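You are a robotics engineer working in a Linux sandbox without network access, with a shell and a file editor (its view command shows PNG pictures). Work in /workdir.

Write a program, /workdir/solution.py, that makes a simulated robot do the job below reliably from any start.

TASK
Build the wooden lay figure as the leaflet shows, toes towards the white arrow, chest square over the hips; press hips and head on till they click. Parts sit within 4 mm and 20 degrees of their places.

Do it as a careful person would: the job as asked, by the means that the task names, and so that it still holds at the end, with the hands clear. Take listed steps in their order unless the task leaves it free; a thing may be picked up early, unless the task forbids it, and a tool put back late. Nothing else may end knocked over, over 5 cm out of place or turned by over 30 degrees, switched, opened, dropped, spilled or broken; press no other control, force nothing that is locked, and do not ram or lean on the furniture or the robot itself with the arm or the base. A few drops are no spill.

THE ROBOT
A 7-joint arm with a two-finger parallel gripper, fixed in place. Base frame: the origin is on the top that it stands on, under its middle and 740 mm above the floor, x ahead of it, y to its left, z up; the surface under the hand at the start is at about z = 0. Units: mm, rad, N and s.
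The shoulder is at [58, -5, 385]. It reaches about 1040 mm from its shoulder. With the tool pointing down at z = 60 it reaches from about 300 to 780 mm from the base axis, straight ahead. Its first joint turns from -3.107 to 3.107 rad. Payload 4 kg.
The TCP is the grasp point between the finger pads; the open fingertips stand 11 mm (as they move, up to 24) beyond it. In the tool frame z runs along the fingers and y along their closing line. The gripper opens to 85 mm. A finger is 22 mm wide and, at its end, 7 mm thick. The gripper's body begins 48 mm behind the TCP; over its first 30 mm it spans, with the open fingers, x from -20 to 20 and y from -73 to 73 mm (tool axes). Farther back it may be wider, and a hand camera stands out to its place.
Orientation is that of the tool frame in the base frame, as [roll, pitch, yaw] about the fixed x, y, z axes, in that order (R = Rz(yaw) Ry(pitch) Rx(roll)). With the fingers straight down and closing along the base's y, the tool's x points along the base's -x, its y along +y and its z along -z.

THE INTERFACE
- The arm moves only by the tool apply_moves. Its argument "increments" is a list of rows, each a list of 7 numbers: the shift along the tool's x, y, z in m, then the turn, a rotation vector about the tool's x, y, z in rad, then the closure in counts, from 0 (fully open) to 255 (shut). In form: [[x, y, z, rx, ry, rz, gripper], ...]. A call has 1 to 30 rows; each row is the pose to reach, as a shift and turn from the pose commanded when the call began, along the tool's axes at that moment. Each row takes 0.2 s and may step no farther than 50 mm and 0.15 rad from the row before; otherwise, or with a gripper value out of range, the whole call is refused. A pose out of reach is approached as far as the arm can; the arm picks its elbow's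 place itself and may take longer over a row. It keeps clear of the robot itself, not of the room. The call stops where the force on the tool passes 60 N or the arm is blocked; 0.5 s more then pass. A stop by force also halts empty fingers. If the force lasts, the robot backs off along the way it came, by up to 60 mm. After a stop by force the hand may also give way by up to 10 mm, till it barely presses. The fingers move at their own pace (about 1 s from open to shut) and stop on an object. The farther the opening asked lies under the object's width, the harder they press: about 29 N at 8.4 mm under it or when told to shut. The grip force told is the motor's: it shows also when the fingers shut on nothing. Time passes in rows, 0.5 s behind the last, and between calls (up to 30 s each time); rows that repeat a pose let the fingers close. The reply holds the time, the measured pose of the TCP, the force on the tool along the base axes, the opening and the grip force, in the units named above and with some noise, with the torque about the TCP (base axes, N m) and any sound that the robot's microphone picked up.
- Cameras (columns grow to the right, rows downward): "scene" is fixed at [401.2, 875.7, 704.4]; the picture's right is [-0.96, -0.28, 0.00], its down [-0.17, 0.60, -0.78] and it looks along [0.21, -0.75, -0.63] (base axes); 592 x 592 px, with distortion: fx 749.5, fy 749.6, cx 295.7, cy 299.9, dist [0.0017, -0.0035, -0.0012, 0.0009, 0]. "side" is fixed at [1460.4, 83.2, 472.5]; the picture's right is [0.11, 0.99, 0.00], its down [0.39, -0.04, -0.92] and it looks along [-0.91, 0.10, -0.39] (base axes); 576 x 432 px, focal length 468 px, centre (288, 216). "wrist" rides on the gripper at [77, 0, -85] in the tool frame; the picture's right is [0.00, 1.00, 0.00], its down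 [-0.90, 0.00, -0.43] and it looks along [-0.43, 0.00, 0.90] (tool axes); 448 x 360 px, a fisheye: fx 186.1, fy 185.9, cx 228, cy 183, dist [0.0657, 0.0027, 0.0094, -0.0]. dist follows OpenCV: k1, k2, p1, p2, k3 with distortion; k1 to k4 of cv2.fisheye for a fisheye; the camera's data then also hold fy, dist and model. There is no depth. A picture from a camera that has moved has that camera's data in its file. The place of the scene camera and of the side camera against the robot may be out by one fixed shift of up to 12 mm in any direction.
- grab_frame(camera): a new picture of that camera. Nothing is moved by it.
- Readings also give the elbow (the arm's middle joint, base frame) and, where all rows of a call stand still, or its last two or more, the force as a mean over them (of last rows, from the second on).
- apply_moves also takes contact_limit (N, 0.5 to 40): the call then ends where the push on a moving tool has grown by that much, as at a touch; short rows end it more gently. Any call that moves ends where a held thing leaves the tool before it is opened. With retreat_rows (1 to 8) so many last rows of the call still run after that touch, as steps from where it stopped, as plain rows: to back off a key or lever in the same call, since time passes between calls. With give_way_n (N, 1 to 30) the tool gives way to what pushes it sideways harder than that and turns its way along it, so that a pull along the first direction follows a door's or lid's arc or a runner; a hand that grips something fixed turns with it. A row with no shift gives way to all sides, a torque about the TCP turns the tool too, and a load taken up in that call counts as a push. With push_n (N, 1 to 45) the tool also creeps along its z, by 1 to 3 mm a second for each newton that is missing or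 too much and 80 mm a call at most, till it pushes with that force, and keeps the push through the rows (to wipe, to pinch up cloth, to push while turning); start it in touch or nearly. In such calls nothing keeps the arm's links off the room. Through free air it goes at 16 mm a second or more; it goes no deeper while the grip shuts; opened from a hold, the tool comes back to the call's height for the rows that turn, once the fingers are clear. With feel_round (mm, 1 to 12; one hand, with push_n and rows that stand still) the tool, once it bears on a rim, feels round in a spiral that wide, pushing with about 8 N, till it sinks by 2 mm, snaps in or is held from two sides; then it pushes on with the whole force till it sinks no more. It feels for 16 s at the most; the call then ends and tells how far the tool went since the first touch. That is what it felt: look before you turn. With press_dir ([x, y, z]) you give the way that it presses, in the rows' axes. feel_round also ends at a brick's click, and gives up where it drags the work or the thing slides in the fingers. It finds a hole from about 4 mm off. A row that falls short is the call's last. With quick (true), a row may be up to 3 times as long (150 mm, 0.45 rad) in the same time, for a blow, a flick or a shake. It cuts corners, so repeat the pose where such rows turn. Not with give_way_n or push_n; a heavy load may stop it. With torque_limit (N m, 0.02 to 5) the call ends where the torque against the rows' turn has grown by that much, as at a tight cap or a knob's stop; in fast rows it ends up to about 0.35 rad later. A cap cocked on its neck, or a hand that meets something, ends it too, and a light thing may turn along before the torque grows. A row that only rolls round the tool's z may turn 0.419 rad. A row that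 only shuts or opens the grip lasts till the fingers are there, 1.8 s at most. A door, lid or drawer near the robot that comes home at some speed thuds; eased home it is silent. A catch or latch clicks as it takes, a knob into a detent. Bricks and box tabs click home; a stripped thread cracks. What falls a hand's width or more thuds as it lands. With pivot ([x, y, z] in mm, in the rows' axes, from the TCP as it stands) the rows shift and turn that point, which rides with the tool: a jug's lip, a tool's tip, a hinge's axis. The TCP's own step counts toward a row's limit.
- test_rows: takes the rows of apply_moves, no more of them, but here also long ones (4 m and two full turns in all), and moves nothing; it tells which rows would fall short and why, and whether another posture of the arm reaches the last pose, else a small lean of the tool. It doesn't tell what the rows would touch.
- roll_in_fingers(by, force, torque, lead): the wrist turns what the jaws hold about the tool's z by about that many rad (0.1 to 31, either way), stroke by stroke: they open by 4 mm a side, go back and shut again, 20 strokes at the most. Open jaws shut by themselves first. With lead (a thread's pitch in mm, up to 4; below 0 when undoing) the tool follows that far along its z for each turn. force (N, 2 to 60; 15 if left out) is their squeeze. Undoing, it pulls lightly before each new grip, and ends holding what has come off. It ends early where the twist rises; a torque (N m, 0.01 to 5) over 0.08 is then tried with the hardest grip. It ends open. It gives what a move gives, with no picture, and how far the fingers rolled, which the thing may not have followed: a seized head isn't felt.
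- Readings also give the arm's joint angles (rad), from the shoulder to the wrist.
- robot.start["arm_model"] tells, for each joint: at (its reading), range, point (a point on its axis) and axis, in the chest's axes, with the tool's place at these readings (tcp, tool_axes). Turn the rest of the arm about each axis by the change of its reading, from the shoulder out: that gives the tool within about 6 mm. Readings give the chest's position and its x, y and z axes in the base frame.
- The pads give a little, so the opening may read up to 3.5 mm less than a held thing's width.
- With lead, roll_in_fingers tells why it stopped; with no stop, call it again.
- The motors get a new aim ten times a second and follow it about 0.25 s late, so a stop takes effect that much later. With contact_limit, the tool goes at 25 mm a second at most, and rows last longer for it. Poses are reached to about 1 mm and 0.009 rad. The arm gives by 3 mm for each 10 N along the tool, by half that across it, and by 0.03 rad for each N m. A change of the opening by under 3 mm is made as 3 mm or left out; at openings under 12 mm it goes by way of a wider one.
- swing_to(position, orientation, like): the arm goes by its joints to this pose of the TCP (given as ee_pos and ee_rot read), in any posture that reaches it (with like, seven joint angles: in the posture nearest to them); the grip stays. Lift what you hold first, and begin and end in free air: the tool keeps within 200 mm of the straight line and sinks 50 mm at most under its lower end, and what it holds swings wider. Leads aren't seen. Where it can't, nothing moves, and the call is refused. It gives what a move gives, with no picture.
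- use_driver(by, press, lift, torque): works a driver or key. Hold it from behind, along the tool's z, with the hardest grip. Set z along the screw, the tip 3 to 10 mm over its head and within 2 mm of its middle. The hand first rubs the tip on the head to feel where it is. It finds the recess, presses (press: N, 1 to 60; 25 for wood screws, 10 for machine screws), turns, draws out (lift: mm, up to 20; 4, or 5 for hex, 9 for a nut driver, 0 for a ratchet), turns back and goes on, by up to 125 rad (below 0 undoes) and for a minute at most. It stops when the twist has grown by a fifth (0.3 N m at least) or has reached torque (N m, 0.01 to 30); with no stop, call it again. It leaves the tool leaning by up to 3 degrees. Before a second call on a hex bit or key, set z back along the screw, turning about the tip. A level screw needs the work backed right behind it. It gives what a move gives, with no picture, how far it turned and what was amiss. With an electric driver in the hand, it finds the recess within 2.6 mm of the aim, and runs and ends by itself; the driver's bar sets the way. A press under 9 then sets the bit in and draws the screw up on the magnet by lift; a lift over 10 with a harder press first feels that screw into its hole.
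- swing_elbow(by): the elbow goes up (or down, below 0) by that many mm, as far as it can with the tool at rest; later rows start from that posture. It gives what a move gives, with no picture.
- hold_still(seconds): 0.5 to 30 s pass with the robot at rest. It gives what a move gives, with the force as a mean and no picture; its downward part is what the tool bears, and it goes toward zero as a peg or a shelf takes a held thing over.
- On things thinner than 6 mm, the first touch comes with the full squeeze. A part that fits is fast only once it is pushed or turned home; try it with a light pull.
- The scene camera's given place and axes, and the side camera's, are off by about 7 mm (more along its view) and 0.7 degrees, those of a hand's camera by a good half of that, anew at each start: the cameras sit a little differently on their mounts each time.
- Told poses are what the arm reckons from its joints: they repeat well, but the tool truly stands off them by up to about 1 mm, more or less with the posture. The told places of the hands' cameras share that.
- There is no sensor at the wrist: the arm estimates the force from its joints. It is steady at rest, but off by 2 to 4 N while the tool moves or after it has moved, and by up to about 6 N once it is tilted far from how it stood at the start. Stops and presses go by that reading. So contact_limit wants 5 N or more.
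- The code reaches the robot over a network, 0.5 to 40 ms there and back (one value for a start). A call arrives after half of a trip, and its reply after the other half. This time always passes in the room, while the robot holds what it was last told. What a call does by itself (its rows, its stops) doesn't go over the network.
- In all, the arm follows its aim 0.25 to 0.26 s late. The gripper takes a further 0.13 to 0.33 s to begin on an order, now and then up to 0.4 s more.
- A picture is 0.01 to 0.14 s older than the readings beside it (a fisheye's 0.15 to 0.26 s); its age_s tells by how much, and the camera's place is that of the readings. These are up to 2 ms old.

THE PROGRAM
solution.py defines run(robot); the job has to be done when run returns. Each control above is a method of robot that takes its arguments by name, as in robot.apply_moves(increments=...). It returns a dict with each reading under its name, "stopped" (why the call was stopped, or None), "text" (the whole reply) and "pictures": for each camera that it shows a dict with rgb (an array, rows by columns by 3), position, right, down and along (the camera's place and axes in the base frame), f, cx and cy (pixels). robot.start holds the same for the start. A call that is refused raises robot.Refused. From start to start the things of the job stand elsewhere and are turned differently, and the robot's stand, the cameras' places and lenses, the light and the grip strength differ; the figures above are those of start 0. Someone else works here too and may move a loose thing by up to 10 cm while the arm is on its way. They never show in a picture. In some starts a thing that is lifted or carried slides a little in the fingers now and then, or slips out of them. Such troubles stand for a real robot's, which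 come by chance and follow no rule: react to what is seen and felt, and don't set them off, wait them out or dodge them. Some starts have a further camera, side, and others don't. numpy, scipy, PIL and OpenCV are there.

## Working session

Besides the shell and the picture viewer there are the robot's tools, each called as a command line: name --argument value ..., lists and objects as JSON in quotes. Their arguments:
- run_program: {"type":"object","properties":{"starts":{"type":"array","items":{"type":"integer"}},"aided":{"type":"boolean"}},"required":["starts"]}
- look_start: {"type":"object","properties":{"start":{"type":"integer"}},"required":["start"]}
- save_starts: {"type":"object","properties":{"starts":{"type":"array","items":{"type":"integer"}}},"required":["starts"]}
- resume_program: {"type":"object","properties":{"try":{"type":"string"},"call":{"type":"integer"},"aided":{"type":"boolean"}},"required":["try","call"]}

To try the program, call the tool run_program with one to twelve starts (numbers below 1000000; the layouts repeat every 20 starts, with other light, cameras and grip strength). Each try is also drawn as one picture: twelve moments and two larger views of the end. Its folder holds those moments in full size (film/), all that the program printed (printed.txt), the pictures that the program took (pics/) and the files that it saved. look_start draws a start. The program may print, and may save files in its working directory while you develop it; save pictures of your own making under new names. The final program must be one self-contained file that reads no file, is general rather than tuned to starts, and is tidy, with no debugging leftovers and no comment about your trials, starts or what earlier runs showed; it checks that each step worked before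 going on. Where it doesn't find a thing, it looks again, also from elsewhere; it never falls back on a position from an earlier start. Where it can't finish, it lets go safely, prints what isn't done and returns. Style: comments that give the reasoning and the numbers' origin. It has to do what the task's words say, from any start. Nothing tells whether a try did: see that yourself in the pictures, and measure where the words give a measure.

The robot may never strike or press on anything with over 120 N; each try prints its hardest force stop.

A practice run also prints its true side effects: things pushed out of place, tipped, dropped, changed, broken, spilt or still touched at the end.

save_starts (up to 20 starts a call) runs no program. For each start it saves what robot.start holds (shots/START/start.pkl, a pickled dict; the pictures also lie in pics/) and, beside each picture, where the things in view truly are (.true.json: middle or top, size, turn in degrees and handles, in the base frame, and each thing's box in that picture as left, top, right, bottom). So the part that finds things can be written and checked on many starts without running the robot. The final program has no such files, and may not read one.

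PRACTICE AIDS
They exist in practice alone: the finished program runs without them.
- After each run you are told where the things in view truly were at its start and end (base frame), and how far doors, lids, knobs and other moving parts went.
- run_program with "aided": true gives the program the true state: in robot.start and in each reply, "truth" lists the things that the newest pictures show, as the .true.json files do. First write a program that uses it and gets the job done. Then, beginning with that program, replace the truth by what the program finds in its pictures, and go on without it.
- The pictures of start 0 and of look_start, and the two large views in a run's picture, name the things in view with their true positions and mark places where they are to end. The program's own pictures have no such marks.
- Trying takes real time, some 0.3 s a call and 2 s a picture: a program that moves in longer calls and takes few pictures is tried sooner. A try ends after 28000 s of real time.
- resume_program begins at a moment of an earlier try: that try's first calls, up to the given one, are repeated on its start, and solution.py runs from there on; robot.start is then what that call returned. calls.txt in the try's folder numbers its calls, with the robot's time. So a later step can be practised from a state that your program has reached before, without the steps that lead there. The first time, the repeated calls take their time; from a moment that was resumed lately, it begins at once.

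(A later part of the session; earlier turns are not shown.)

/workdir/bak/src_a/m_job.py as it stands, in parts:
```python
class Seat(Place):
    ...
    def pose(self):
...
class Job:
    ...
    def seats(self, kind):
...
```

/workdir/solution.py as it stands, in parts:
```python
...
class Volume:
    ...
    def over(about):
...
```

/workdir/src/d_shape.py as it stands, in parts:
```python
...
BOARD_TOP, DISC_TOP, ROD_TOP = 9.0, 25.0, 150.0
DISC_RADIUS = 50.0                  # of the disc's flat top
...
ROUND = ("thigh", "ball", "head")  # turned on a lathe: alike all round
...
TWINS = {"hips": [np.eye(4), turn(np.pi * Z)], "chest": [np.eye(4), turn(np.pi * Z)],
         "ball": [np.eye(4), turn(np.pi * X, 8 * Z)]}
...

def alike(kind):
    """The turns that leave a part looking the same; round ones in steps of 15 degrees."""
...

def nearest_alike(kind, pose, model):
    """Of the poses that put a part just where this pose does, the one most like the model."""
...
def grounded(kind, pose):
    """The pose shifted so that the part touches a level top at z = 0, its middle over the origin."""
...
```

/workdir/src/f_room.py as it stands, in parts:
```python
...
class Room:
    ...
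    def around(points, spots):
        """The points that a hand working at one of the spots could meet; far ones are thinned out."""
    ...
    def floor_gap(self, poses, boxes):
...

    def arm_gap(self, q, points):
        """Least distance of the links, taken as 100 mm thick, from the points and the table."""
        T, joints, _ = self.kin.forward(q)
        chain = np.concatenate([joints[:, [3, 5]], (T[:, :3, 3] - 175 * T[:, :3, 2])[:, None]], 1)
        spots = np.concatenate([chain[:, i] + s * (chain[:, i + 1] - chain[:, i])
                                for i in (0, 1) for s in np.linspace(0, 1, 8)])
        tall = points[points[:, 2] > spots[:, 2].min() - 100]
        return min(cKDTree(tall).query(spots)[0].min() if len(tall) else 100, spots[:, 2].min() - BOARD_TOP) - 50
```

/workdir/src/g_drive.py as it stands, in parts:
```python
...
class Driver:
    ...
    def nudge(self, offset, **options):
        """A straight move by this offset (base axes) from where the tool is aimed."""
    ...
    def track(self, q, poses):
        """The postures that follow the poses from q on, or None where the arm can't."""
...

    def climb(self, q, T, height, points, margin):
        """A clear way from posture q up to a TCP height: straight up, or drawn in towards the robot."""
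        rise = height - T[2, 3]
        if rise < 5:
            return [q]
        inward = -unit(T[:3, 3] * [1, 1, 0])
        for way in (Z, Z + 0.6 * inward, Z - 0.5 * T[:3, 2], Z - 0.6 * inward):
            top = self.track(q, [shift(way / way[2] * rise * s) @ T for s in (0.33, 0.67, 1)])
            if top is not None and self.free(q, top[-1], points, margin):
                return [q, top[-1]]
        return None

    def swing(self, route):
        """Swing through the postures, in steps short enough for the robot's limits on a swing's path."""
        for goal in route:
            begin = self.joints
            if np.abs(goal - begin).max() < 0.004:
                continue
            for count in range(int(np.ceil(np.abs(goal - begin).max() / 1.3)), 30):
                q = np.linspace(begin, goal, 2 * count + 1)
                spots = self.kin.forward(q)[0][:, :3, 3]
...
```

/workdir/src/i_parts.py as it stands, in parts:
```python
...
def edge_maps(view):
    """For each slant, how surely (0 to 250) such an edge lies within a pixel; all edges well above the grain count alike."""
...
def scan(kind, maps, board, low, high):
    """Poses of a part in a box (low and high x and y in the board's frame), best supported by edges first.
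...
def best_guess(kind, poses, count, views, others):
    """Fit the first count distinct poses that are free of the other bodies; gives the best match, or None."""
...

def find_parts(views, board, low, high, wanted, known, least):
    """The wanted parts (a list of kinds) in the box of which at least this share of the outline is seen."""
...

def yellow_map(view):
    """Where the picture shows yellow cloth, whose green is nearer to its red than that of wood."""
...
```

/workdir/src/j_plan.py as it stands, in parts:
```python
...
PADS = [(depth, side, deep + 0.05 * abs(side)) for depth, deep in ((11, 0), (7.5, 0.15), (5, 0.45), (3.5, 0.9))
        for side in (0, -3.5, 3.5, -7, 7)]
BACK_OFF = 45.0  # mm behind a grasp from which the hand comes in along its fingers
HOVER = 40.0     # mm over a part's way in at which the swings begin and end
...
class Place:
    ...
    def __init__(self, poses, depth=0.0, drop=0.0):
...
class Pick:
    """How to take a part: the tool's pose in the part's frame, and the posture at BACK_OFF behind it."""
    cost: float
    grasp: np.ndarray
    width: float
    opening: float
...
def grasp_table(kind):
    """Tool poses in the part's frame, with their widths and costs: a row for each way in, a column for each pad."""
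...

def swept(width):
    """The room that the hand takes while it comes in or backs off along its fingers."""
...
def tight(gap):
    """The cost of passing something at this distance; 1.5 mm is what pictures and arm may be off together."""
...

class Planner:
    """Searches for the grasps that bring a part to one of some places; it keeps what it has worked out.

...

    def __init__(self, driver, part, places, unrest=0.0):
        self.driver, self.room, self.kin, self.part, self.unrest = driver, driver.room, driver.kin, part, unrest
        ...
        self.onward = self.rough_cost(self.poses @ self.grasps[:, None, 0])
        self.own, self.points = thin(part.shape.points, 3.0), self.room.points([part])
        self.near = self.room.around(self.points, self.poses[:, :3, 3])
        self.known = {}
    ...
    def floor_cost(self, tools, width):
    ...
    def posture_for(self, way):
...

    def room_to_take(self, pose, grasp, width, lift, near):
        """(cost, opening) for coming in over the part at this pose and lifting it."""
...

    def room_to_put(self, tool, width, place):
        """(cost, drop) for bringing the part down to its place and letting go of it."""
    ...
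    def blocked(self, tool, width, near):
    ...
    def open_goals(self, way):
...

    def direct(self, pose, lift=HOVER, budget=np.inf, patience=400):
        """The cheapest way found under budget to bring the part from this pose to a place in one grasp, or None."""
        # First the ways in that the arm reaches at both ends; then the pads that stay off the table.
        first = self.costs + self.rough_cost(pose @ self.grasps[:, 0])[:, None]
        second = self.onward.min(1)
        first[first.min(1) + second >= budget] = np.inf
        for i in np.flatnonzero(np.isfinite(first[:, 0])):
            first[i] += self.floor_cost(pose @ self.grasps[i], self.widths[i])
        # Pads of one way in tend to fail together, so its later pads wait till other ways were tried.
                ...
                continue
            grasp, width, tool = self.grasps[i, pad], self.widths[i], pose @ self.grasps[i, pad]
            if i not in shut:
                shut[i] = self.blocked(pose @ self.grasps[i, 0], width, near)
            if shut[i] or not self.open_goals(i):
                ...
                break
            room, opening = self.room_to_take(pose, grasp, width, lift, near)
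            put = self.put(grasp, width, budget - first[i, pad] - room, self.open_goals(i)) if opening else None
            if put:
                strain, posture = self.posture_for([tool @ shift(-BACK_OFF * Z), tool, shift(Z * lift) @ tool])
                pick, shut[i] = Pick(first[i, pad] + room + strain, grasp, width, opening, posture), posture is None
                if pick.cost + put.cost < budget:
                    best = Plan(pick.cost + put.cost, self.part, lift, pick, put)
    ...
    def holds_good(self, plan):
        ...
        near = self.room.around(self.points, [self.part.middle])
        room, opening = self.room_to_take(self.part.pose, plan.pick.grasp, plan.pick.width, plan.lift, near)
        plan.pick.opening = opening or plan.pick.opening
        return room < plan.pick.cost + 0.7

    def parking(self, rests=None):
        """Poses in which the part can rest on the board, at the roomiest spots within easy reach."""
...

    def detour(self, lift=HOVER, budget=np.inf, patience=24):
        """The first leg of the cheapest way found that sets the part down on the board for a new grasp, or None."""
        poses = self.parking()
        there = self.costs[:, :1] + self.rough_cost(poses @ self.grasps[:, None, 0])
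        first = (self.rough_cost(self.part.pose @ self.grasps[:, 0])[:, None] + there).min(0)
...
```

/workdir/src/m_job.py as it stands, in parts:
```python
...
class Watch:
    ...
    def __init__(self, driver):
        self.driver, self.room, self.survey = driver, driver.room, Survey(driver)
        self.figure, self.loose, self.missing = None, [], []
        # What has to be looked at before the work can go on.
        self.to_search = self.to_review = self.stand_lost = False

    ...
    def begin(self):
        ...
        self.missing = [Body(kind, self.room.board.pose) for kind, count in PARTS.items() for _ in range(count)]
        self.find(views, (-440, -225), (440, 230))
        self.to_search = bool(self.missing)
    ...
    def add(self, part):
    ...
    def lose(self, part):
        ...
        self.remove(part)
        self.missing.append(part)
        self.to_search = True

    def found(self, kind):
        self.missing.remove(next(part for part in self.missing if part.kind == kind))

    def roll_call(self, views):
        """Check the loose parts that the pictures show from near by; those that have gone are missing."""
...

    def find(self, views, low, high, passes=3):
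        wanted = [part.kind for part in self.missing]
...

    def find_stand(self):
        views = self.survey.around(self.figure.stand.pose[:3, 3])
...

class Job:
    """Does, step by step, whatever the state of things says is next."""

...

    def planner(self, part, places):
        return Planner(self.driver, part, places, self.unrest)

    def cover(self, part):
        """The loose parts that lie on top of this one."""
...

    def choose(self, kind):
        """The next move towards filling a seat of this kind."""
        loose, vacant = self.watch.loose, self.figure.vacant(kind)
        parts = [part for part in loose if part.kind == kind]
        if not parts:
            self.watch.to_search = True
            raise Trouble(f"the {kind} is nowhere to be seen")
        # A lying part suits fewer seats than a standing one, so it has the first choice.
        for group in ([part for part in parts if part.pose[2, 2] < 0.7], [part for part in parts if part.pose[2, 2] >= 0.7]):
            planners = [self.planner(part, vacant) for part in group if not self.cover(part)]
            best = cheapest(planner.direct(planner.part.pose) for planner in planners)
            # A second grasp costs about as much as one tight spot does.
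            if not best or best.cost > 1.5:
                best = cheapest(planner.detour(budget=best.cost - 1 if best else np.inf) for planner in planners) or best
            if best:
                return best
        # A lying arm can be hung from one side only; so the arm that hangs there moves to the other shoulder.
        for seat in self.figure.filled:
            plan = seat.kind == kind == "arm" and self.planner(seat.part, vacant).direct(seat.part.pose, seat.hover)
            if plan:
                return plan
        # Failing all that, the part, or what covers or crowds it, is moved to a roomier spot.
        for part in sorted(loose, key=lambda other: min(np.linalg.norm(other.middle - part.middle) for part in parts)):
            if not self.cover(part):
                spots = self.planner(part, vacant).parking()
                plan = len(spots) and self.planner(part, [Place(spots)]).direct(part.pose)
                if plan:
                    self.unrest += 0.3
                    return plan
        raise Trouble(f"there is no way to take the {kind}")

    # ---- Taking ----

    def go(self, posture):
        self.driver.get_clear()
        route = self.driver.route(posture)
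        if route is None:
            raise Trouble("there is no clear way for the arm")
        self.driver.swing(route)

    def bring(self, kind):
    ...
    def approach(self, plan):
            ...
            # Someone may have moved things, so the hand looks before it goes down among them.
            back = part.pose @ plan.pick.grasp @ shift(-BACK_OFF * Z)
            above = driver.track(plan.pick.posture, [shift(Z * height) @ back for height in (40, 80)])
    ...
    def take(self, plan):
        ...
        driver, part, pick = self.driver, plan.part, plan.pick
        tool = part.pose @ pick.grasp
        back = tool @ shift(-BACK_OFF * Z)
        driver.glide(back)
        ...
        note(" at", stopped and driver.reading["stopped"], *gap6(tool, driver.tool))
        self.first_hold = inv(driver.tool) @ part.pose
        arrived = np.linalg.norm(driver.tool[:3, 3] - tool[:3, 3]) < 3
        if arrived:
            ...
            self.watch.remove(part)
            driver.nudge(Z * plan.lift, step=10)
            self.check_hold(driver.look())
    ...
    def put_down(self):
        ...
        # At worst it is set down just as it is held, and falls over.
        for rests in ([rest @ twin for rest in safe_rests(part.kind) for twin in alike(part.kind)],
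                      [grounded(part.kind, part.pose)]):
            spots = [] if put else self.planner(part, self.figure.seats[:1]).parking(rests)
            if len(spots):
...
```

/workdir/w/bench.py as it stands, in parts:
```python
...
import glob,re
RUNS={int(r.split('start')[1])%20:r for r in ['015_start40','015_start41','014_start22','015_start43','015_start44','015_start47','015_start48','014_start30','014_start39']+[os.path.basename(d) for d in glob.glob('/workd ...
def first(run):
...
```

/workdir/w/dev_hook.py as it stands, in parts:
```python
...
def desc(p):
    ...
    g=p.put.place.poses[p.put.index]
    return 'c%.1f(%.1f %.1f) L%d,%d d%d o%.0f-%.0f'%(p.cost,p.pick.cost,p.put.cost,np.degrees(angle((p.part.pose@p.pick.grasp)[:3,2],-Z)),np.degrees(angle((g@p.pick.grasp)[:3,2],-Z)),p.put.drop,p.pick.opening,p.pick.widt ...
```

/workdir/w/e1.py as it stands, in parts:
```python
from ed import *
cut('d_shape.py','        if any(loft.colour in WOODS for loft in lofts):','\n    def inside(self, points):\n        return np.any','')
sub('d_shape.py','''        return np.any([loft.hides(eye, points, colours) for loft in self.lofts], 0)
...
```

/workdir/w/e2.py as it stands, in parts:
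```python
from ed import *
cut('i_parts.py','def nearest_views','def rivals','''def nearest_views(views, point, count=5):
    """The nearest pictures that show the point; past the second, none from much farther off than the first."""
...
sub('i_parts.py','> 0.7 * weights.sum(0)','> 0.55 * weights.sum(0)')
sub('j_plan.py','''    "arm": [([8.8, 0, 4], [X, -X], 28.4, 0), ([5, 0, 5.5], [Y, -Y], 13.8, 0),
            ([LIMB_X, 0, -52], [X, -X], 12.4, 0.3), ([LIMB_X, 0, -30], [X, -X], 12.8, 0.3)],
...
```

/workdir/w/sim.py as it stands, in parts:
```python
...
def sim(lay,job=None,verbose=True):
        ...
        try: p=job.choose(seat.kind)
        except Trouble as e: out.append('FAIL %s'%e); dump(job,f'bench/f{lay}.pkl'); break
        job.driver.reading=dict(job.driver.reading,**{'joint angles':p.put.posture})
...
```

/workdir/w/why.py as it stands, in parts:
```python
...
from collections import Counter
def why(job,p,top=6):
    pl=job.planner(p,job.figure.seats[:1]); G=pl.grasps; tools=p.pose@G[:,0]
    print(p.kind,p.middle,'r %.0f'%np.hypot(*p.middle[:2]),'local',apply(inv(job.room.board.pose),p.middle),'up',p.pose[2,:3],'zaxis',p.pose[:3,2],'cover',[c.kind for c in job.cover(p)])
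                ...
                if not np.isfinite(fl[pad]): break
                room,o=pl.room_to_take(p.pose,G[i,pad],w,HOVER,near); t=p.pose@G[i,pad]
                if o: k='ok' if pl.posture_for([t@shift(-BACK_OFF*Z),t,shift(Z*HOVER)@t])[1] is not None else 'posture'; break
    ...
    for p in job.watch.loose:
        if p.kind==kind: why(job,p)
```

```bash
cd /workdir/w; export OMP_NUM_THREADS=1 OPENBLAS_NUM_THREADS=1; cat > t12.py <<'E'
from bench import *
for run,n in (('015_start47',456),('015_start48',578)):
    job=CK(run,n); d=job.driver; pts=job.room.points(); print(run,job.held.kind,d.tool[:3,3],'clear',d.clearance(d.tool,pts),'armgap',job.room.arm_gap(d.joints,pts))
    print({getattr(k,'kind',k):round(float(d.clearance(d.tool,c)),1) for k,c in job.room.clouds.items() if len(c)})
    for h in (10,20,40,80,120): print(h,round(d.clearance(shift(Z*h)@d.tool,pts),1),end='; ')
    part=job.held; rests=[r@t for r in safe_rests('arm') for t in alike('arm')]
    spots=job.planner(part,job.figure.seats[:1]).parking(rests); put=job.planner(part,[Place(spots,drop=12)]).put(inv(job.in_hand),job.grip_width)
    T=d.kin.forward(put.posture)[0][0]; print('\n goal',T[:3,3],d.clearance(T,pts),job.room.arm_gap(put.posture,pts),d.route(put.posture) is not None)
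    for q,TT in ((d.joints,d.tool),(put.posture,T)):
        m=min(d.CLEAR,.7*d.clearance(TT,pts)); print(' ',m,[d.climb(q,TT,h,pts,m) is not None for h in (130,200,290,380,470)])
job,B=world(14); 
for p in job.watch.loose:
    if p.kind=='shin': job.watch.remove(p); job.watch.seat(p,job.figure.vacant('shin')[0])
for p in job.watch.loose:
    if p.kind=='thigh':
        for s in job.figure.vacant('thigh'): print(desc(job.planner(p,[s]).direct(p.pose)))
pl=job.planner(p,[s]); g=axes(X,-Z,41*Z+13*Z)
for j in range(0,24,2):
    t=pl.poses[j]@g; print(j,pl.rough_cost(t).round(2),pl.room_to_put(t,22,s),pl.posture_to_put(t,s,0)[0],blockers(job.driver,t,29))
E
python t12.py
```

```text
015_start47 arm [494.56 544.46  76.56] clear 19.19654040333221 armgap 133.82713087447823
{'robot': 20.0, 'holder': 19.2, 'pins': 20.0, 'stand': 20.0, 'leaflet': 20.0, 'rim': 20.0, 'cloth': 20.0, 'arm': 20.0, 'ball': 20.0, 'chest': 20.0, 'shin': 20.0, 'thigh': 20.0, 'hips': 20.0, 'head': 20.0}
10 14.0; 20 4.2; 40 -0.1; 80 20.0; 120 20.0; 
 goal [493.49 166.    76.41] 20.0 154.31004785848995 False
  10.0 [False, False, False, False, False]
  10.0 [True, True, True, True, True]
015_start48 arm [440.76 461.45  77.68] clear 6.593863182757728 armgap 52.2117009850074
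{'robot': 20.0, 'holder': 6.6, 'pins': 20.0, 'stand': 20.0, 'leaflet': 20.0, 'rim': 20.0, 'cloth': 20.0, 'head': 20.0, 'shin': 20.0, 'thigh': 20.0, 'hips': 20.0, 'ball': 20.0, 'chest': 20.0, 'arm': 20.0}
10 7.3; 20 7.1; 40 0.8; 80 20.0; 120 20.0; 
 goal [508.32  79.92  77.11] 20.0 108.26337899033382 True
  4.615704227930409 [True, False, True, False, False]
  10.0 [True, True, True, True, True]
c0.2(0.1 0.1) L0,0 d0 o34-22
c0.1(0.1 0.1) L0,0 d0 o34-22
c0.1(0.0 0.1) L0,0 d0 o34-22
c0.1(0.0 0.1) L0,0 d0 o34-22
0 0.0 (inf, None) 0.00017895115302092837 stand:-4.5 floor:92.7
2 0.0 (inf, None) 0.23935229710617834 stand:0.5 floor:92.7
4 0.0 (np.float64(0.0), np.float64(0.0)) 0.18137646804022423  floor:92.7
6 0.0 (np.float64(0.0), np.float64(0.0)) 0.00017954050920337337  floor:92.7
8 0.0 (np.float64(0.0), np.float64(0.0)) 0.00017643883346859634  floor:92.7
10 0.0 (inf, None) 0.00017273354757713422 stand:-0.4 floor:92.7
12 0.0 (inf, None) 0.00016941741361864334 stand:-4.5 floor:92.7
14 0.0 (inf, None) 0.00016737846816381168 stand:0.5 floor:92.7
16 0.0 (np.float64(0.0), np.float64(0.0)) 0.0001671625924362602  floor:92.7
18 0.0 (np.float64(0.0), np.float64(0.0)) 0.0001688276962692158  floor:92.7
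20 0.0 (np.float64(0.0), np.float64(0.0)) 0.00017192813509792982  floor:92.7
22 0.0 (inf, None) 0.000175633601572912 stand:-0.4 floor:92.7
```

```bash
cd /workdir/w; export OMP_NUM_THREADS=1 OPENBLAS_NUM_THREADS=1; cat > e3.py <<'E'
from ed import *
# links taper
cut('f_room.py','    def arm_gap(',None,'''    def arm_gap(self, q, points):
        """Least distance of the links from the points and the table; they are 100 mm thick, and 82 at the hand."""
        T, joints, _ = self.kin.forward(q)
        chain = np.concatenate([joints[:, [3, 5]], (T[:, :3, 3] - 175 * T[:, :3, 2])[:, None]], 1)
        steps = [(i, s) for i in (0, 1) for s in np.linspace(0, 1, 8)]
        spots = np.array([chain[:, i] + s * (chain[:, i + 1] - chain[:, i]) for i, s in steps])
        gaps = spots[..., 2] - BOARD_TOP
        tall = points[points[:, 2] > spots[..., 2].min() - 100]
        if len(tall):
            gaps = np.minimum(gaps, cKDTree(tall).query(spots)[0])
        return (gaps.min(1) - [50 - 9 * i * s for i, s in steps]).min()


''')
cut('g_drive.py','    def climb(','    def swing(','''    def climb(self, q, T, height, points, margin):
        """A clear way from posture q up to a TCP height: straight up, slanting, or first out from under something."""
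        rise = height - T[2, 3]
        if rise < 5:
            return [q]
        inward = -unit(T[:3, 3] * [1, 1, 0])
        ways = [[way / way[2] * rise] for way in (Z, Z + 0.6 * inward, Z - 0.5 * T[:3, 2], Z - 0.6 * inward)]
        ways += [[aside, aside + rise * Z] for aside in (far * heading(k * np.pi / 4) for far in (30, 70) for k in range(8))]
        for way in ways:
            leg = [q]
            for a, b in zip([0 * Z] + way, way):
                end = self.track(leg[-1], [shift(a + (b - a) * s) @ T for s in (0.33, 0.67, 1)])
                if end is None or not self.free(leg[-1], end[-1], points, margin):
                    break
                leg.append(end[-1])
            else:
                return leg
        return None

''')
# planner
sub('j_plan.py','''    """How to take a part: the tool's pose in the part's frame, and the posture at BACK_OFF behind it."""
    cost: float
    grasp: np.ndarray
''','''    """How to take a part: the tool's pose in the part's frame before and after the fingers shut, and
    the posture at BACK_OFF behind it."""
    cost: float
    reach: np.ndarray
    grasp: np.ndarray
''')
sub('j_plan.py','''def swept(width):''','''def askew(kind, pose, skew):
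    """The grasp table's poses turned by skew about the upright line through each pinch.

    Fingers that shut from there swivel a lying part into line. That gives the hand new ways
    in where the part is far off or hemmed in.
    """
    grasps, widths, _ = grasp_table(kind)
    depth = PADS[0][0] - finger_tip(widths)
    pinches = grasps[:, 0, :3, 3] - depth[:, None] * grasps[:, 0, :3, 2]
    return np.array([turn(skew * pose[2, :3], pinch) for pinch in pinches])[:, None] @ grasps if skew else grasps


def swept(width):''')
sub('j_plan.py','''    def __init__(self, driver, part, places, unrest=0.0):''','''    def __init__(self, driver, part, places, unrest=0.0, without=()):''')
sub('j_plan.py','self.room.points([part])\n','self.room.points([part, *without])\n')
cut('j_plan.py','    def room_to_take(','    def room_to_put(','''    def room_to_take(self, pose, reach, grasp, width, lift, near):
        """(cost, opening) for coming in over the part at this pose and lifting it."""
        best, tool = (np.inf, None), pose @ reach
        swivel = np.linalg.norm(rotvec(inv(reach) @ grasp))
        if swivel > 0.01 and self.room.gap(tool @ inv(grasp), self.part.shape.boxes, near, 2) < 0:
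            return best
        for spare in (6.0, 4.0, 2.5):
            # Askew, the part takes more room between the 22 mm wide pads.
            opening = min(width + 2 * spare + 26 * swivel, 85)
            boxes = swept(opening)
            if best[0] > tight(spare + 1):
                gap = min(self.room.gap(reach, boxes, self.own, 6) + 1, self.room.gap(tool, boxes, near, 6),
                          3 * self.room.floor_gap(tool, boxes))
                best = min(best, (tight(gap), opening), key=lambda choice: choice[0])
        rising = [shift(Z * height) @ tool for height in span(0, lift, 10)]
        return best if best[1] and self.room.gap(rising, hand_boxes(width), near, 2, 1.5) > 1.5 else (np.inf, None)

''')
sub('j_plan.py','def direct(self, pose, lift=HOVER, budget=np.inf, patience=400):','def direct(self, pose, lift=HOVER, budget=np.inf, patience=400, skew=0.0):')
sub('j_plan.py','''        first = self.costs + self.rough_cost(pose @ self.grasps[:, 0])[:, None]
''','''        reaches = askew(self.part.kind, pose, skew)
        first = self.costs + self.rough_cost(pose @ reaches[:, 0])[:, None]
''')
sub('j_plan.py','first[i] += self.floor_cost(pose @ self.grasps[i], self.widths[i])','first[i] += self.floor_cost(pose @ reaches[i], self.widths[i])')
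sub('j_plan.py','''            grasp, width, tool = self.grasps[i, pad], self.widths[i], pose @ self.grasps[i, pad]
''','''            reach, grasp, width = reaches[i, pad], self.grasps[i, pad], self.widths[i]
''')
sub('j_plan.py','self.blocked(pose @ self.grasps[i, 0], width, near)','self.blocked(pose @ reaches[i, 0], width, near)')
sub('j_plan.py','self.room_to_take(pose, grasp, width, lift, near)\n','self.room_to_take(pose, reach, grasp, width, lift, near)\n')
sub('j_plan.py','''                strain, posture = self.posture_for([tool @ shift(-BACK_OFF * Z), tool, shift(Z * lift) @ tool])
                pick, shut[i] = Pick(first[i, pad] + room + strain, grasp, width, opening, posture), posture is None
''','''                tool = pose @ reach
                strain, posture = self.posture_for([tool @ shift(-BACK_OFF * Z), tool, shift(Z * lift) @ tool])
                pick, shut[i] = Pick(first[i, pad] + room + strain, reach, grasp, width, opening, posture), posture is None
''')
sub('j_plan.py','''        room, opening = self.room_to_take(self.part.pose, plan.pick.grasp, plan.pick.width, plan.lift, near)
        plan.pick.opening = opening or plan.pick.opening
        return room < plan.pick.cost + 0.7
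''','''        pick = plan.pick
        room, opening = self.room_to_take(self.part.pose, pick.reach, pick.grasp, pick.width, plan.lift, near)
        pick.opening = opening or pick.opening
        return room < pick.cost + 0.7
''')
sub('m_job.py','back = part.pose @ plan.pick.grasp @ shift','back = part.pose @ plan.pick.reach @ shift')
sub('m_job.py','tool = part.pose @ pick.grasp\n','tool = part.pose @ pick.reach\n')
sub('m_job.py','self.first_hold = inv(driver.tool) @ part.pose\n','self.first_hold = inv(driver.tool) @ tool @ inv(pick.grasp)\n')
sub('m_job.py','driver.nudge(Z * plan.lift, step=10)','driver.nudge(Z * plan.lift, step=10, contact_limit=15)')
cut('m_job.py','    def planner(self, part, places):','    def cover(','''    def planner(self, part, places, without=()):
        return Planner(self.driver, part, places, self.unrest, without)

''')
cut('m_job.py','    def choose(self, kind):','    # ---- Taking','''    def choose(self, kind):
        """The next move towards filling a seat of this kind."""
        vacant = self.figure.vacant(kind)
        parts = [part for part in self.watch.loose if part.kind == kind]
        # A lying part suits fewer seats than a standing one, so it has the first choice.
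        for group in ([part for part in parts if part.pose[2, 2] < 0.7], [part for part in parts if part.pose[2, 2] >= 0.7]):
            planners = [self.planner(part, vacant) for part in group if not self.cover(part)]
            best = cheapest(planner.direct(planner.part.pose) for planner in planners)
            # A second grasp costs about as much as one tight spot does.
            if not best or best.cost > 1.5:
                best = cheapest(planner.detour(budget=best.cost - 1 if best else np.inf) for planner in planners) or best
            if best:
                return best
        # Failing that, the part is brought into the open; the less the fingers have to swivel it, the better.
        self.unrest += 0.2
        for skew in SKEWS:
            for part in parts:
                plan = self.bring_out(part, skew) or self.make_room(part, skew)
                if plan:
                    return plan
        # Perhaps it does not lie as was thought: it is searched for anew.
        for part in parts:
            self.watch.lose(part)
        self.watch.to_search = True
        raise Trouble(f"there is no way to take the {kind}" if parts else f"the {kind} is nowhere to be seen")

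    def bring_out(self, part, skew, without=()):
        """A plan that sets the part down at a roomy spot: properly if that can be, else tilted as it lies now."""
        if all(other in without for other in self.cover(part)):
            for rests, drop in ((safe_rests(part.kind), 0), ([grounded(part.kind, part.pose)], 4)):
                spots = parking(self.room, part, rests)
                plan = len(spots) and self.planner(part, [Place(spots, drop=drop)], without).direct(part.pose, skew=skew)
                if plan:
                    return plan
        return None

    def make_room(self, part, skew):
        """A plan that takes away the loose part which covers this one, or is most in the hand's way to it."""
        crowd = [other for other in self.watch.loose if other is not part and np.linalg.norm(other.middle - part.middle) < 200]
        then = crowd and self.bring_out(part, skew, crowd)
        if not then:
            return None
        hand = part.pose @ then.pick.reach, swept(then.pick.opening)
        other = min(self.cover(part) or crowd, key=lambda other: self.room.gap(*hand, other.cloud(), 100))
        return next(filter(None, (self.bring_out(other, skew) for skew in SKEWS)), None)

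''')
sub('m_job.py','''class Job:
''','''SKEWS = (0.0, 0.26, -0.26, 0.52, -0.52)


class Job:
''')
sub('m_job.py','''[:13]


SKEWS''','''[:13]
SKEWS''')
cut('j_plan.py','    def parking(self, rests=None):','    def detour(','')
sub('j_plan.py','poses = self.parking()\n','poses = parking(self.room, self.part, safe_rests(self.part.kind))\n')
sub('j_plan.py','''class Planner:
''','''def parking(room, part, rests):
    """The rest poses, turned all round, at the four roomiest spots of the board within easy reach (540 mm)."""
    spots = apply(room.board.pose, grid(span(-270, 270, 20), span(-85, 85, 20), [BOARD_TOP]))
    free = cKDTree(room.points([part, "rim"])[:, :2]).query(spots[:, :2])[0] - part.shape.radius
    worth = np.where(free > 10, np.minimum(free, 70) - 0.2 * np.abs(np.linalg.norm(spots, axis=1) - 540), -np.inf)
    rests = [rest @ twin for rest in rests for twin in TWINS.get(part.kind, [np.eye(4)])]
    poses = []
    for _ in range(4):
        if worth.max() > -np.inf:
            spot = spots[worth.argmax()]
            worth[np.linalg.norm(spots - spot, axis=1) < 90] = -np.inf
            poses += [shift(spot) @ turn(Z * yaw) @ rest for yaw in np.arange(12) * np.pi / 6 for rest in rests]
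    return np.array(poses).reshape(-1, 4, 4)


class Planner:
''')
sub('m_job.py','''self.planner(part, self.figure.seats[:1]).parking(rests)''','''parking(self.room, part, rests)''')
sub('m_job.py','''        for rests in ([rest @ twin for rest in safe_rests(part.kind) for twin in alike(part.kind)],
''','''        for rests in ([rest @ spin for rest in safe_rests(part.kind) for spin in spins(part.kind)],
''')
cut('d_shape.py','def alike(kind):','def nearest_alike','''def spins(kind):
    """The turns of a round part about its axis, in steps of 15 degrees."""
    return [turn(Z * yaw) for yaw in np.arange(24 if kind in ROUND else 1) * np.pi / 12]


def alike(kind):
    """The turns that leave a part looking the same."""
    return [spin @ twin for spin in spins(kind) for twin in TWINS.get(kind, [np.eye(4)])]


''')
# finding and searching
cut('i_parts.py','def find_parts(','def yellow_map','''def find_parts(views, board, low, high, wanted, known):
    """The wanted parts (a list of kinds) that are found in the box, and the best guess at each kind that is not.

    A true part shows an edge along 80% of its outline or more; clutter gives 60% at the most.
    """
    maps = {view: edge_maps(view) for view in views}
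    poses = {kind: scan(kind, maps, board, low, high) for kind in set(wanted)}
    found, guesses, wanted = [], {}, list(wanted)
    # A small part's outline may fit a piece of a large one, so the large and the plain cases go first.
    for good, count in ((0.88, 5), (0.7, 14)):
        for kind in ("chest", "hips", "shin", "thigh", "head", "arm", "ball"):
            while kind in wanted:
                best = guesses[kind] = best_guess(kind, poses[kind], count, views, known + found)
                if not best or best.match < good or any(best.overlaps(other) for other in known + found):
                    break
                found.append(best)
                wanted.remove(kind)
    return found, [guesses[kind] for kind in set(wanted) if guesses[kind]]


''')
cut('m_job.py','    def find(self, views, low','    def find_stand(','''    def find(self, views, low, high):
        """Look for the missing parts in a box (low and high x and y in the board's frame)."""
        found, guesses = find_parts(views, self.room.board, low, high, [part.kind for part in self.missing], self.bodies)
        for part in found:
            note("found", part.kind, part.match, part.middle, part.pose[2, :3])
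            self.missing.remove(next(other for other in self.missing if other.kind == part.kind))
            self.add(part)
        self.hints = [guess.middle for guess in guesses]

    def search(self):
        """Look for the missing parts: round where each was last seen, then over the board, then over the whole table.

        Each wide look is followed by close ones at the places that were nearly convincing.
        """
        if any(np.linalg.norm(spot[:2] - self.figure.stand.pose[:2, 3]) < DISC_RADIUS for spot in self.hints):
            self.review()
        for length, back, front in (None, None, None), (350, 105, -125), (525, 200, -200):
            if self.missing and length:
                views = self.survey.overview(length, back, front)
                self.roll_call(views)
                self.find(views, (-length - 100, front - 100), (length + 100, back + 150))
            for spot in self.hints:
                if self.missing:
                    views, local = self.survey.around(spot * [1, 1, 0]), apply(inv(self.room.board.pose), spot)[:2]
                    self.roll_call(views)
                    self.find(views, local - 150, local + 150)
        self.to_search, self.hints = False, []

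''')
cut('m_job.py','    def found(self, kind):','    def roll_call','')
sub('m_job.py','''        self.missing.append(part)
        self.to_search = True
''','''        self.missing.append(part)
        self.hints, self.to_search = self.hints + [part.middle], True
''')
sub('m_job.py','''        self.figure, self.loose, self.missing = None, [], []
''','''        self.figure, self.loose, self.missing = None, [], []
        self.hints = []  # where missing parts were last seen, or seem to be
''')
sub('m_job.py','self.find(views, (-440, -225), (440, 230))','self.find(views, (-450, -225), (450, 225))')
E
python e3.py; sh bld.sh; sed -i 's/p.pick.grasp)\[:3,2\],-Z)),np.degrees(angle((g/p.pick.reach)[:3,2],-Z)),np.degrees(angle((g/; s/p.put.drop,p.pick.opening,p.pick.width)$/p.put.drop,p.pick.opening,p.pick.width)+("" if np.allclose(p.pick.reach,p.pick.grasp) else "skew%d"%np.degrees(np.linalg.norm(rotvec(inv(p.pick.reach)@p.pick.grasp))))/' dev_hook.py; sed -i 's/found=find_parts(\(.*\),0.72)/found,_=find_parts(\1)/' t8.py; sed -i 's/pl.room_to_take(p.pose,G\[i,pad\],w/pl.room_to_take(p.pose,G[i,pad],G[i,pad],w/' why.py
timeout 550 python sim.py 2 4 > o1.txt & timeout 550 python sim.py 10 14 > o2.txt; wait; cat o1.txt o2.txt
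```

```text
2 48s 18 shin>B 0.6 L6,7 o30-18 | thigh>B 2.3 L37,47 o34-22 | hips>B 2.0 L3,1 o64-52 | arm>B 4.8 L8,8 o40-28 | arm 3.3 L58,30 o40-28 | arm>B 3.3 L37,38 o20-12 | arm>B 1.0 L1,1 o40-28 | arm>B 1.0 L1,1 o40-28 | arm>B 1.0 L1,1 o40-28 | arm>B 1.5 L6,6 o40-28 | arm>B 1.6 L16,16 o40-28 | arm>B 1.0 L1,1 o40-28 | LOOP
4 37s 18 shin>B 3.2 L24,24 o30-18 | arm>B 6.2 L36,1 o45-33 | arm 3.5 L58,30 o40-28 | arm>B 1.6 L2,2 o24-12 | arm>B 2.9 L17,1 o20-12 | arm>B 1.5 L1,1 o40-28 | arm>B 1.4 L1,1 o40-28 | arm>B 1.7 L1,1 o40-28 | arm>B 1.9 L6,6 o40-28 | arm>B 2.1 L16,16 o40-28 | arm>B 1.8 L6,6 o40-28 | arm>B 1.4 L1,1 o40-28 | LOOP
10 34s 10 shin>B 2.2 L4,1 o30-18 | arm>B 4.9 L1,1 o24-12 | arm 3.3 L43,45 o40-28 | FAIL there is no way to take the arm
14 60s 13 thigh>B 2.3 L22,62 o34-22 | thigh>B 5.6 L37,48 o34-22 | thigh 2.7 L32,52 o34-22 | arm 3.7 L58,30 o40-28 | arm>B 5.0 L3,1 o40-28 | arm 3.6 L58,29 o40-28 | head 3.0 L23,59 o40-28
```

```bash
cd /workdir/w; export OMP_NUM_THREADS=1 OPENBLAS_NUM_THREADS=1; cat > e4.py <<'E'
from ed import *
cut('m_job.py','    def choose(self, kind):','        # Failing that','''    def plan_for(self, parts, seats, without=()):
        """The best way found to bring one of the parts to one of the seats, or its first leg; or None."""
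        # A lying part suits fewer seats than a standing one, so it has the first choice.
        for standing in (False, True):
            planners = [self.planner(part, seats, without) for part in parts
                        if (part.pose[2, 2] > 0.7) == standing and not self.cover(part)]
            best = cheapest(planner.direct(planner.part.pose) for planner in planners)
            # A second grasp costs about as much as one tight spot does.
            if not best or best.cost > 1.5:
                best = cheapest(planner.detour(budget=best.cost - 1 if best else np.inf) for planner in planners) or best
            if best:
                return best
        return None

    def choose(self, kind):
        """The next move towards filling a seat of this kind."""
        vacant = self.figure.vacant(kind)
        parts = [part for part in self.watch.loose if part.kind == kind]
        plan = self.plan_for(parts, vacant)
        # An arm's upper face decides from which side the hand hangs it on a shoulder, and that side
        # may be shut. Then the arm that hangs on the other shoulder moves over.
        for seat in self.figure.filled:
            if not plan and seat.kind == kind == "arm" and self.plan_for(parts, [seat], [seat.part]):
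                plan = self.planner(seat.part, vacant).direct(seat.part.pose, seat.hover)
        if plan:
            return plan
''')
E
python e4.py; sh bld.sh; sed -i "s/except Trouble as e: out.append('FAIL %s'%e); dump/except Trouble as e:\n            for m in w.missing[:]: w.add(m); w.missing.remove(m)\n            out.append('FAIL %s'%e); dump/" sim.py
sed -i "s/def why(job,p,top=6):/def why(job,p,skew=0,wo=()):/; s/pl=job.planner(p,job.figure.seats\[:1\]); G=pl.grasps;/pl=job.planner(p,job.figure.seats[:1],wo); G=askew(p.kind,p.pose,skew);/; s/p.pose,G\[i,pad\],G\[i,pad\],w/p.pose,G[i,pad],pl.grasps[i,pad],w/; s/        if p.kind==kind: why(job,p)/        if p.kind==kind:\n            for sk in SKEWS: why(job,p,sk,job.watch.loose)/" why.py
(timeout 550 python sim.py 2 4 > o1.txt) & (timeout 550 python sim.py 10 > o2.txt; python why.py 10:arm | grep ways >> o2.txt); wait; cat o1.txt o2.txt
cat > t13.py <<'E'
from bench import *
job,B=world(14); w=job.watch
for i in range(3):
    p=job.choose(['shin','shin','thigh'][i]); print(desc(p),p.part.middle,p.put.place.pose[:3,3] if i<9 and isinstance(p.put.place,Seat) else 'B'); 
    if isinstance(p.put.place,Seat): w.remove(p.part); w.seat(p.part,p.put.place)
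p=[p for p in w.loose if p.kind=='thigh'][0]; s=job.figure.vacant('thigh')[0]; pl=job.planner(p,[s]); print(desc(pl.direct(p.pose)),desc(pl.direct(p.pose,patience=4000))); g=axes(X,-Z,41*Z+13*Z)
for j in range(0,24,1):
    t=pl.poses[j]@g; print(j,pl.rough_cost(t).round(2),pl.room_to_put(t,22,s)[0],blockers(job.driver,t,29))
E
python t13.py
```

```text
2 64s 15 shin>B 0.6 L6,7 o30-18 | thigh>B 2.3 L37,47 o34-22 | hips>B 2.0 L3,1 o64-52 | arm>B 4.8 L8,8 o40-28 | arm 3.3 L58,30 o40-28 | arm>B 6.5 L37,38 o20-12 | arm 3.3 L58,30 o40-28 | FAIL there is no way to take the head
4 57s 15 shin>B 3.2 L24,24 o30-18 | arm>B 6.2 L36,1 o45-33 | arm 3.5 L58,30 o40-28 | arm>B 1.7 L2,2 o24-12 | arm>B 6.0 L17,1 o21-13 | arm 3.4 L58,30 o40-28
10 34s 10 shin>B 2.2 L4,1 o30-18 | arm>B 4.9 L1,1 o24-12 | arm 3.3 L43,45 o40-28 | FAIL there is no way to take the arm
  ways 56 blocked holder head w33 x4 L37 s0.958; blocked holder rim head w33 x1 L52 s0.923; floor w11 x18 L17 s0.949; floor w12 x23 L17 s0.971; floor w14 x10 L22 s0.973
  ways 82 blocked holder rim w12 x10 L24 s0.977; blocked holder rim head w14 x6 L32 s0.972; blocked holder rim head w28 x4 L39 s0.968; floor w11 x22 L56 s0.954; floor w12 x29 L56 s0.963; floor w14 x11 L56 s0.978
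  ways 38 blocked holder head w33 x6 L30 s0.958; blocked holder rim head w33 x1 L52 s0.872; floor w11 x13 L17 s0.955; floor w12 x18 L17 s0.975
  ways 104 blocked holder rim w12 x6 L24 s0.947; blocked holder rim head w12 x6 L24 s0.960; blocked holder rim head w14 x8 L24 s0.974; blocked holder rim head w28 x6 L32 s0.956; floor w11 x28 L56 s0.873; floor w12 x36 L56 s0.883; floor w14 x14 L56 s0.901
  ways 17 blocked holder head w33 x7 L30 s0.947; floor w11 x10 L17 s0.971
c0.5(0.1 0.4) L29,29 d2 o30-18 [385.65  80.92  40.38] [415.58 333.06  25.24]
c0.5(0.1 0.4) L22,22 d0 o30-18 [390.6  420.    40.22] [415.63 308.26  25.24]
c2.3(0.4 0.8) L22,62 d0 o34-22 [326.35 383.87  37.17] B
c0.2(0.1 0.1) L0,0 d0 o34-22 c0.2(0.1 0.1) L0,0 d0 o34-22
0 0.0 inf stand:-4.3 floor:92.7
1 0.0 inf stand:-4.8 floor:92.7
2 0.0 inf stand:-0.2 floor:92.7
3 0.0 0.12531504334530053 stand:4.8 floor:92.7
4 0.0 0.0  floor:92.7
5 0.0 0.0  floor:92.7
6 0.0 0.0  floor:92.7
7 0.0 0.0  floor:92.7
8 0.0 0.0  floor:92.7
9 0.0 0.12531504334530152 stand:4.8 floor:92.7
10 0.0 inf stand:-0.4 floor:92.7
11 0.0 inf stand:-4.1 floor:92.7
12 0.0 inf stand:-4.3 floor:92.7
13 0.0 inf stand:-4.8 floor:92.7
14 0.0 inf stand:-0.2 floor:92.7
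15 0.0 0.12531504334530175 stand:4.8 floor:92.7
16 0.0 0.0  floor:92.7
17 0.0 0.0  floor:92.7
18 0.0 0.0  floor:92.7
19 0.0 0.0  floor:92.7
20 0.0 0.0  floor:92.7
21 0.0 0.12531504334530108 stand:4.8 floor:92.7
22 0.0 inf stand:-0.4 floor:92.7
23 0.0 inf stand:-4.1 floor:92.7
```

```bash
cd /workdir/w; export OMP_NUM_THREADS=1 OPENBLAS_NUM_THREADS=1; cat > e5.py <<'E'
from ed import *
sub('j_plan.py','''        for side in (0, -3.5, 3.5, -7, 7)]
''','''        for side in (0, -3.5, 3.5, -7, 7)] + [(2.5, -8.5, 2.0), (2.5, 8.5, 2.0)]
''')
E
python e5.py; sh bld.sh; python why.py 10:arm 2:head | cut -c1-420; cat > t13.py <<'E'
from bench import *
job,B=world(14); w=job.watch
print([(p.kind,p.pose[2,2].round(2)) for p in w.loose])
for i in range(2):
    p=job.choose('shin'); w.remove(p.part); w.seat(p.part,p.put.place)
for p in w.loose:
  if p.kind=='thigh':
    pl=job.planner(p,job.figure.vacant('thigh')); print(p.middle,job.cover(p),desc(pl.direct(p.pose)),[(w_,[int(j) for j in np.argsort(pl.onward[w_])[:12]],pl.open_goals(w_)) for w_ in np.argsort(pl.onward.min(1))[:3]])
E
python t13.py
```

```text
arm [466.64 714.47   6.69] r 853 local [345.37  20.2    7.42] up [-0.   -1.    0.04] zaxis [1.   0.08 0.04] cover []
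  ways 56 blocked holder head w33 x4 L37 s0.958; blocked holder rim head w33 x1 L52 s0.923; blocked rim cloth w11 x4 L39 s0.977; blocked rim cloth w12 x1 L47 s0.984; floor w11 x14 L17 s0.949; floor w12 x22 L17 s0.971; floor w14 x10 L22 s0.973
arm [466.64 714.47   6.69] r 853 local [345.37  20.2    7.42] up [-0.   -1.    0.04] zaxis [1.   0.08 0.04] cover []
  ways 82 blocked holder rim w12 x14 L24 s0.977; blocked holder rim cloth w11 x2 L24 s0.960; blocked holder rim head w14 x6 L32 s0.972; blocked holder rim head w28 x4 L39 s0.968; blocked rim w11 x6 L32 s0.933; floor w11 x14 L56 s0.954; floor w12 x25 L56 s0.963; floor w14 x11 L56 s0.978
arm [466.64 714.47   6.69] r 853 local [345.37  20.2    7.42] up [-0.   -1.    0.04] zaxis [1.   0.08 0.04] cover []
  ways 38 blocked holder head w33 x6 L30 s0.958; blocked holder rim head w33 x1 L52 s0.872; floor w11 x13 L17 s0.955; floor w12 x18 L17 s0.975
arm [466.64 714.47   6.69] r 853 local [345.37  20.2    7.42] up [-0.   -1.    0.04] zaxis [1.   0.08 0.04] cover []
  ways 104 blocked holder rim w11 x10 L17 s0.971; blocked holder rim w12 x10 L24 s0.947; blocked holder rim head w12 x6 L24 s0.960; blocked holder rim head w14 x8 L24 s0.974; blocked holder rim head w28 x6 L32 s0.956; floor w11 x18 L56 s0.873; floor w12 x32 L56 s0.883; floor w14 x14 L56 s0.901
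arm [466.64 714.47   6.69] r 853 local [345.37  20.2    7.42] up [-0.   -1.    0.04] zaxis [1.   0.08 0.04] cover []
  ways 17 blocked holder head w33 x7 L30 s0.947; floor w11 x10 L17 s0.971
head [503.18 678.99  22.01] r 845 local [309.59 -17.65  22.18] up [0.   0.98 0.18] zaxis [-0.96 -0.21  0.18] cover []
  ways 79 blocked holder w27 x12 L58 s0.881; blocked holder w43 x2 L22 s0.979; blocked holder rim w27 x14 L51 s0.970; blocked holder rim w28 x20 L26 s0.944; blocked holder rim w42 x11 L20 s0.960; blocked holder rim w43 x12 L24 s0.944; floor w27 x2 L65 s0.897; noroom own0 holder w43 x2 L37 s0.930; posture w43 x4 L60 s0.911
head [503.18 678.99  22.01] r 845 local [309.59 -17.65  22.18] up [0.   0.98 0.18] zaxis [-0.96 -0.21  0.18] cover []
  ways 89 blocked holder w27 x13 L58 s0.817; blocked holder w43 x2 L24 s0.971; blocked holder rim w27 x19 L37 s0.955; blocked holder rim w28 x34 L19 s0.967; blocked holder rim w42 x11 L20 s0.971; blocked holder rim w43 x2 L32 s0.945; floor w27 x2 L65 s0.823; noroom own0  w43 x1 L62 s0.912; noroom own0 holder w43 x5 L39 s0.925
head [503.18 678.99  22.01] r 845 local [309.59 -17.65  22.18] up [0.   0.98 0.18] zaxis [-0.96 -0.21  0.18] cover []
  ways 65 blocked holder w27 x12 L58 s0.964; blocked holder rim w27 x1 L51 s0.947; blocked holder rim w28 x10 L26 s0.982; blocked holder rim w42 x11 L20 s0.961; blocked holder rim w43 x24 L17 s0.979; noroom own0 holder w43 x7 L58 s0.911
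head [503.18 678.99  22.01] r 845 local [309.59 -17.65  22.18] up [0.   0.98 0.18] zaxis [-0.96 -0.21  0.18] cover []
  ways 79 blocked holder w27 x1 L58 s0.779; blocked holder rim w27 x31 L51 s0.792; blocked holder rim w28 x36 L19 s0.959; blocked holder rim w42 x2 L28 s0.963; floor w27 x2 L65 s0.778; noroom own0  w42 x1 L57 s0.912; noroom own0 holder w42 x6 L35 s0.940
head [503.18 678.99  22.01] r 845 local [309.59 -17.65  22.18] up [0.   0.98 0.18] zaxis [-0.96 -0.21  0.18] cover []
  ways 60 blocked holder w27 x6 L30 s0.983; blocked holder rim w42 x13 L20 s0.974; blocked holder rim w43 x33 L17 s0.982; noroom own0  w42 x2 L62 s0.916; noroom own0 holder w42 x6 L47 s0.917
[('chest', np.float64(1.0)), ('hips', np.float64(-0.14)), ('shin', np.float64(1.0)), ('shin', np.float64(1.0)), ('thigh', np.float64(1.0)), ('thigh', np.float64(1.0)), ('head', np.float64(0.19)), ('arm', np.float64(0.02)), ('arm', np.float64(0.03)), ('ball', np.float64(1.0))]
[412.71 155.46  37.27] [] NONE [(np.int64(204), [20, 44, 32, 8, 21, 45, 33, 9, 7, 31, 19, 43], []), (np.int64(492), [2, 26, 14, 38, 39, 15, 27, 3, 1, 25, 13, 37], []), (np.int64(108), [10, 34, 46, 22, 23, 47, 35, 11, 9, 33, 45, 21], [])]
[326.35 383.87  37.17] [] NONE [(np.int64(204), [20, 44, 32, 8, 21, 45, 33, 9, 7, 31, 19, 43], []), (np.int64(492), [2, 26, 14, 38, 39, 15, 27, 3, 1, 25, 13, 37], []), (np.int64(108), [10, 34, 46, 22, 23, 47, 35, 11, 9, 33, 45, 21], [])]
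```

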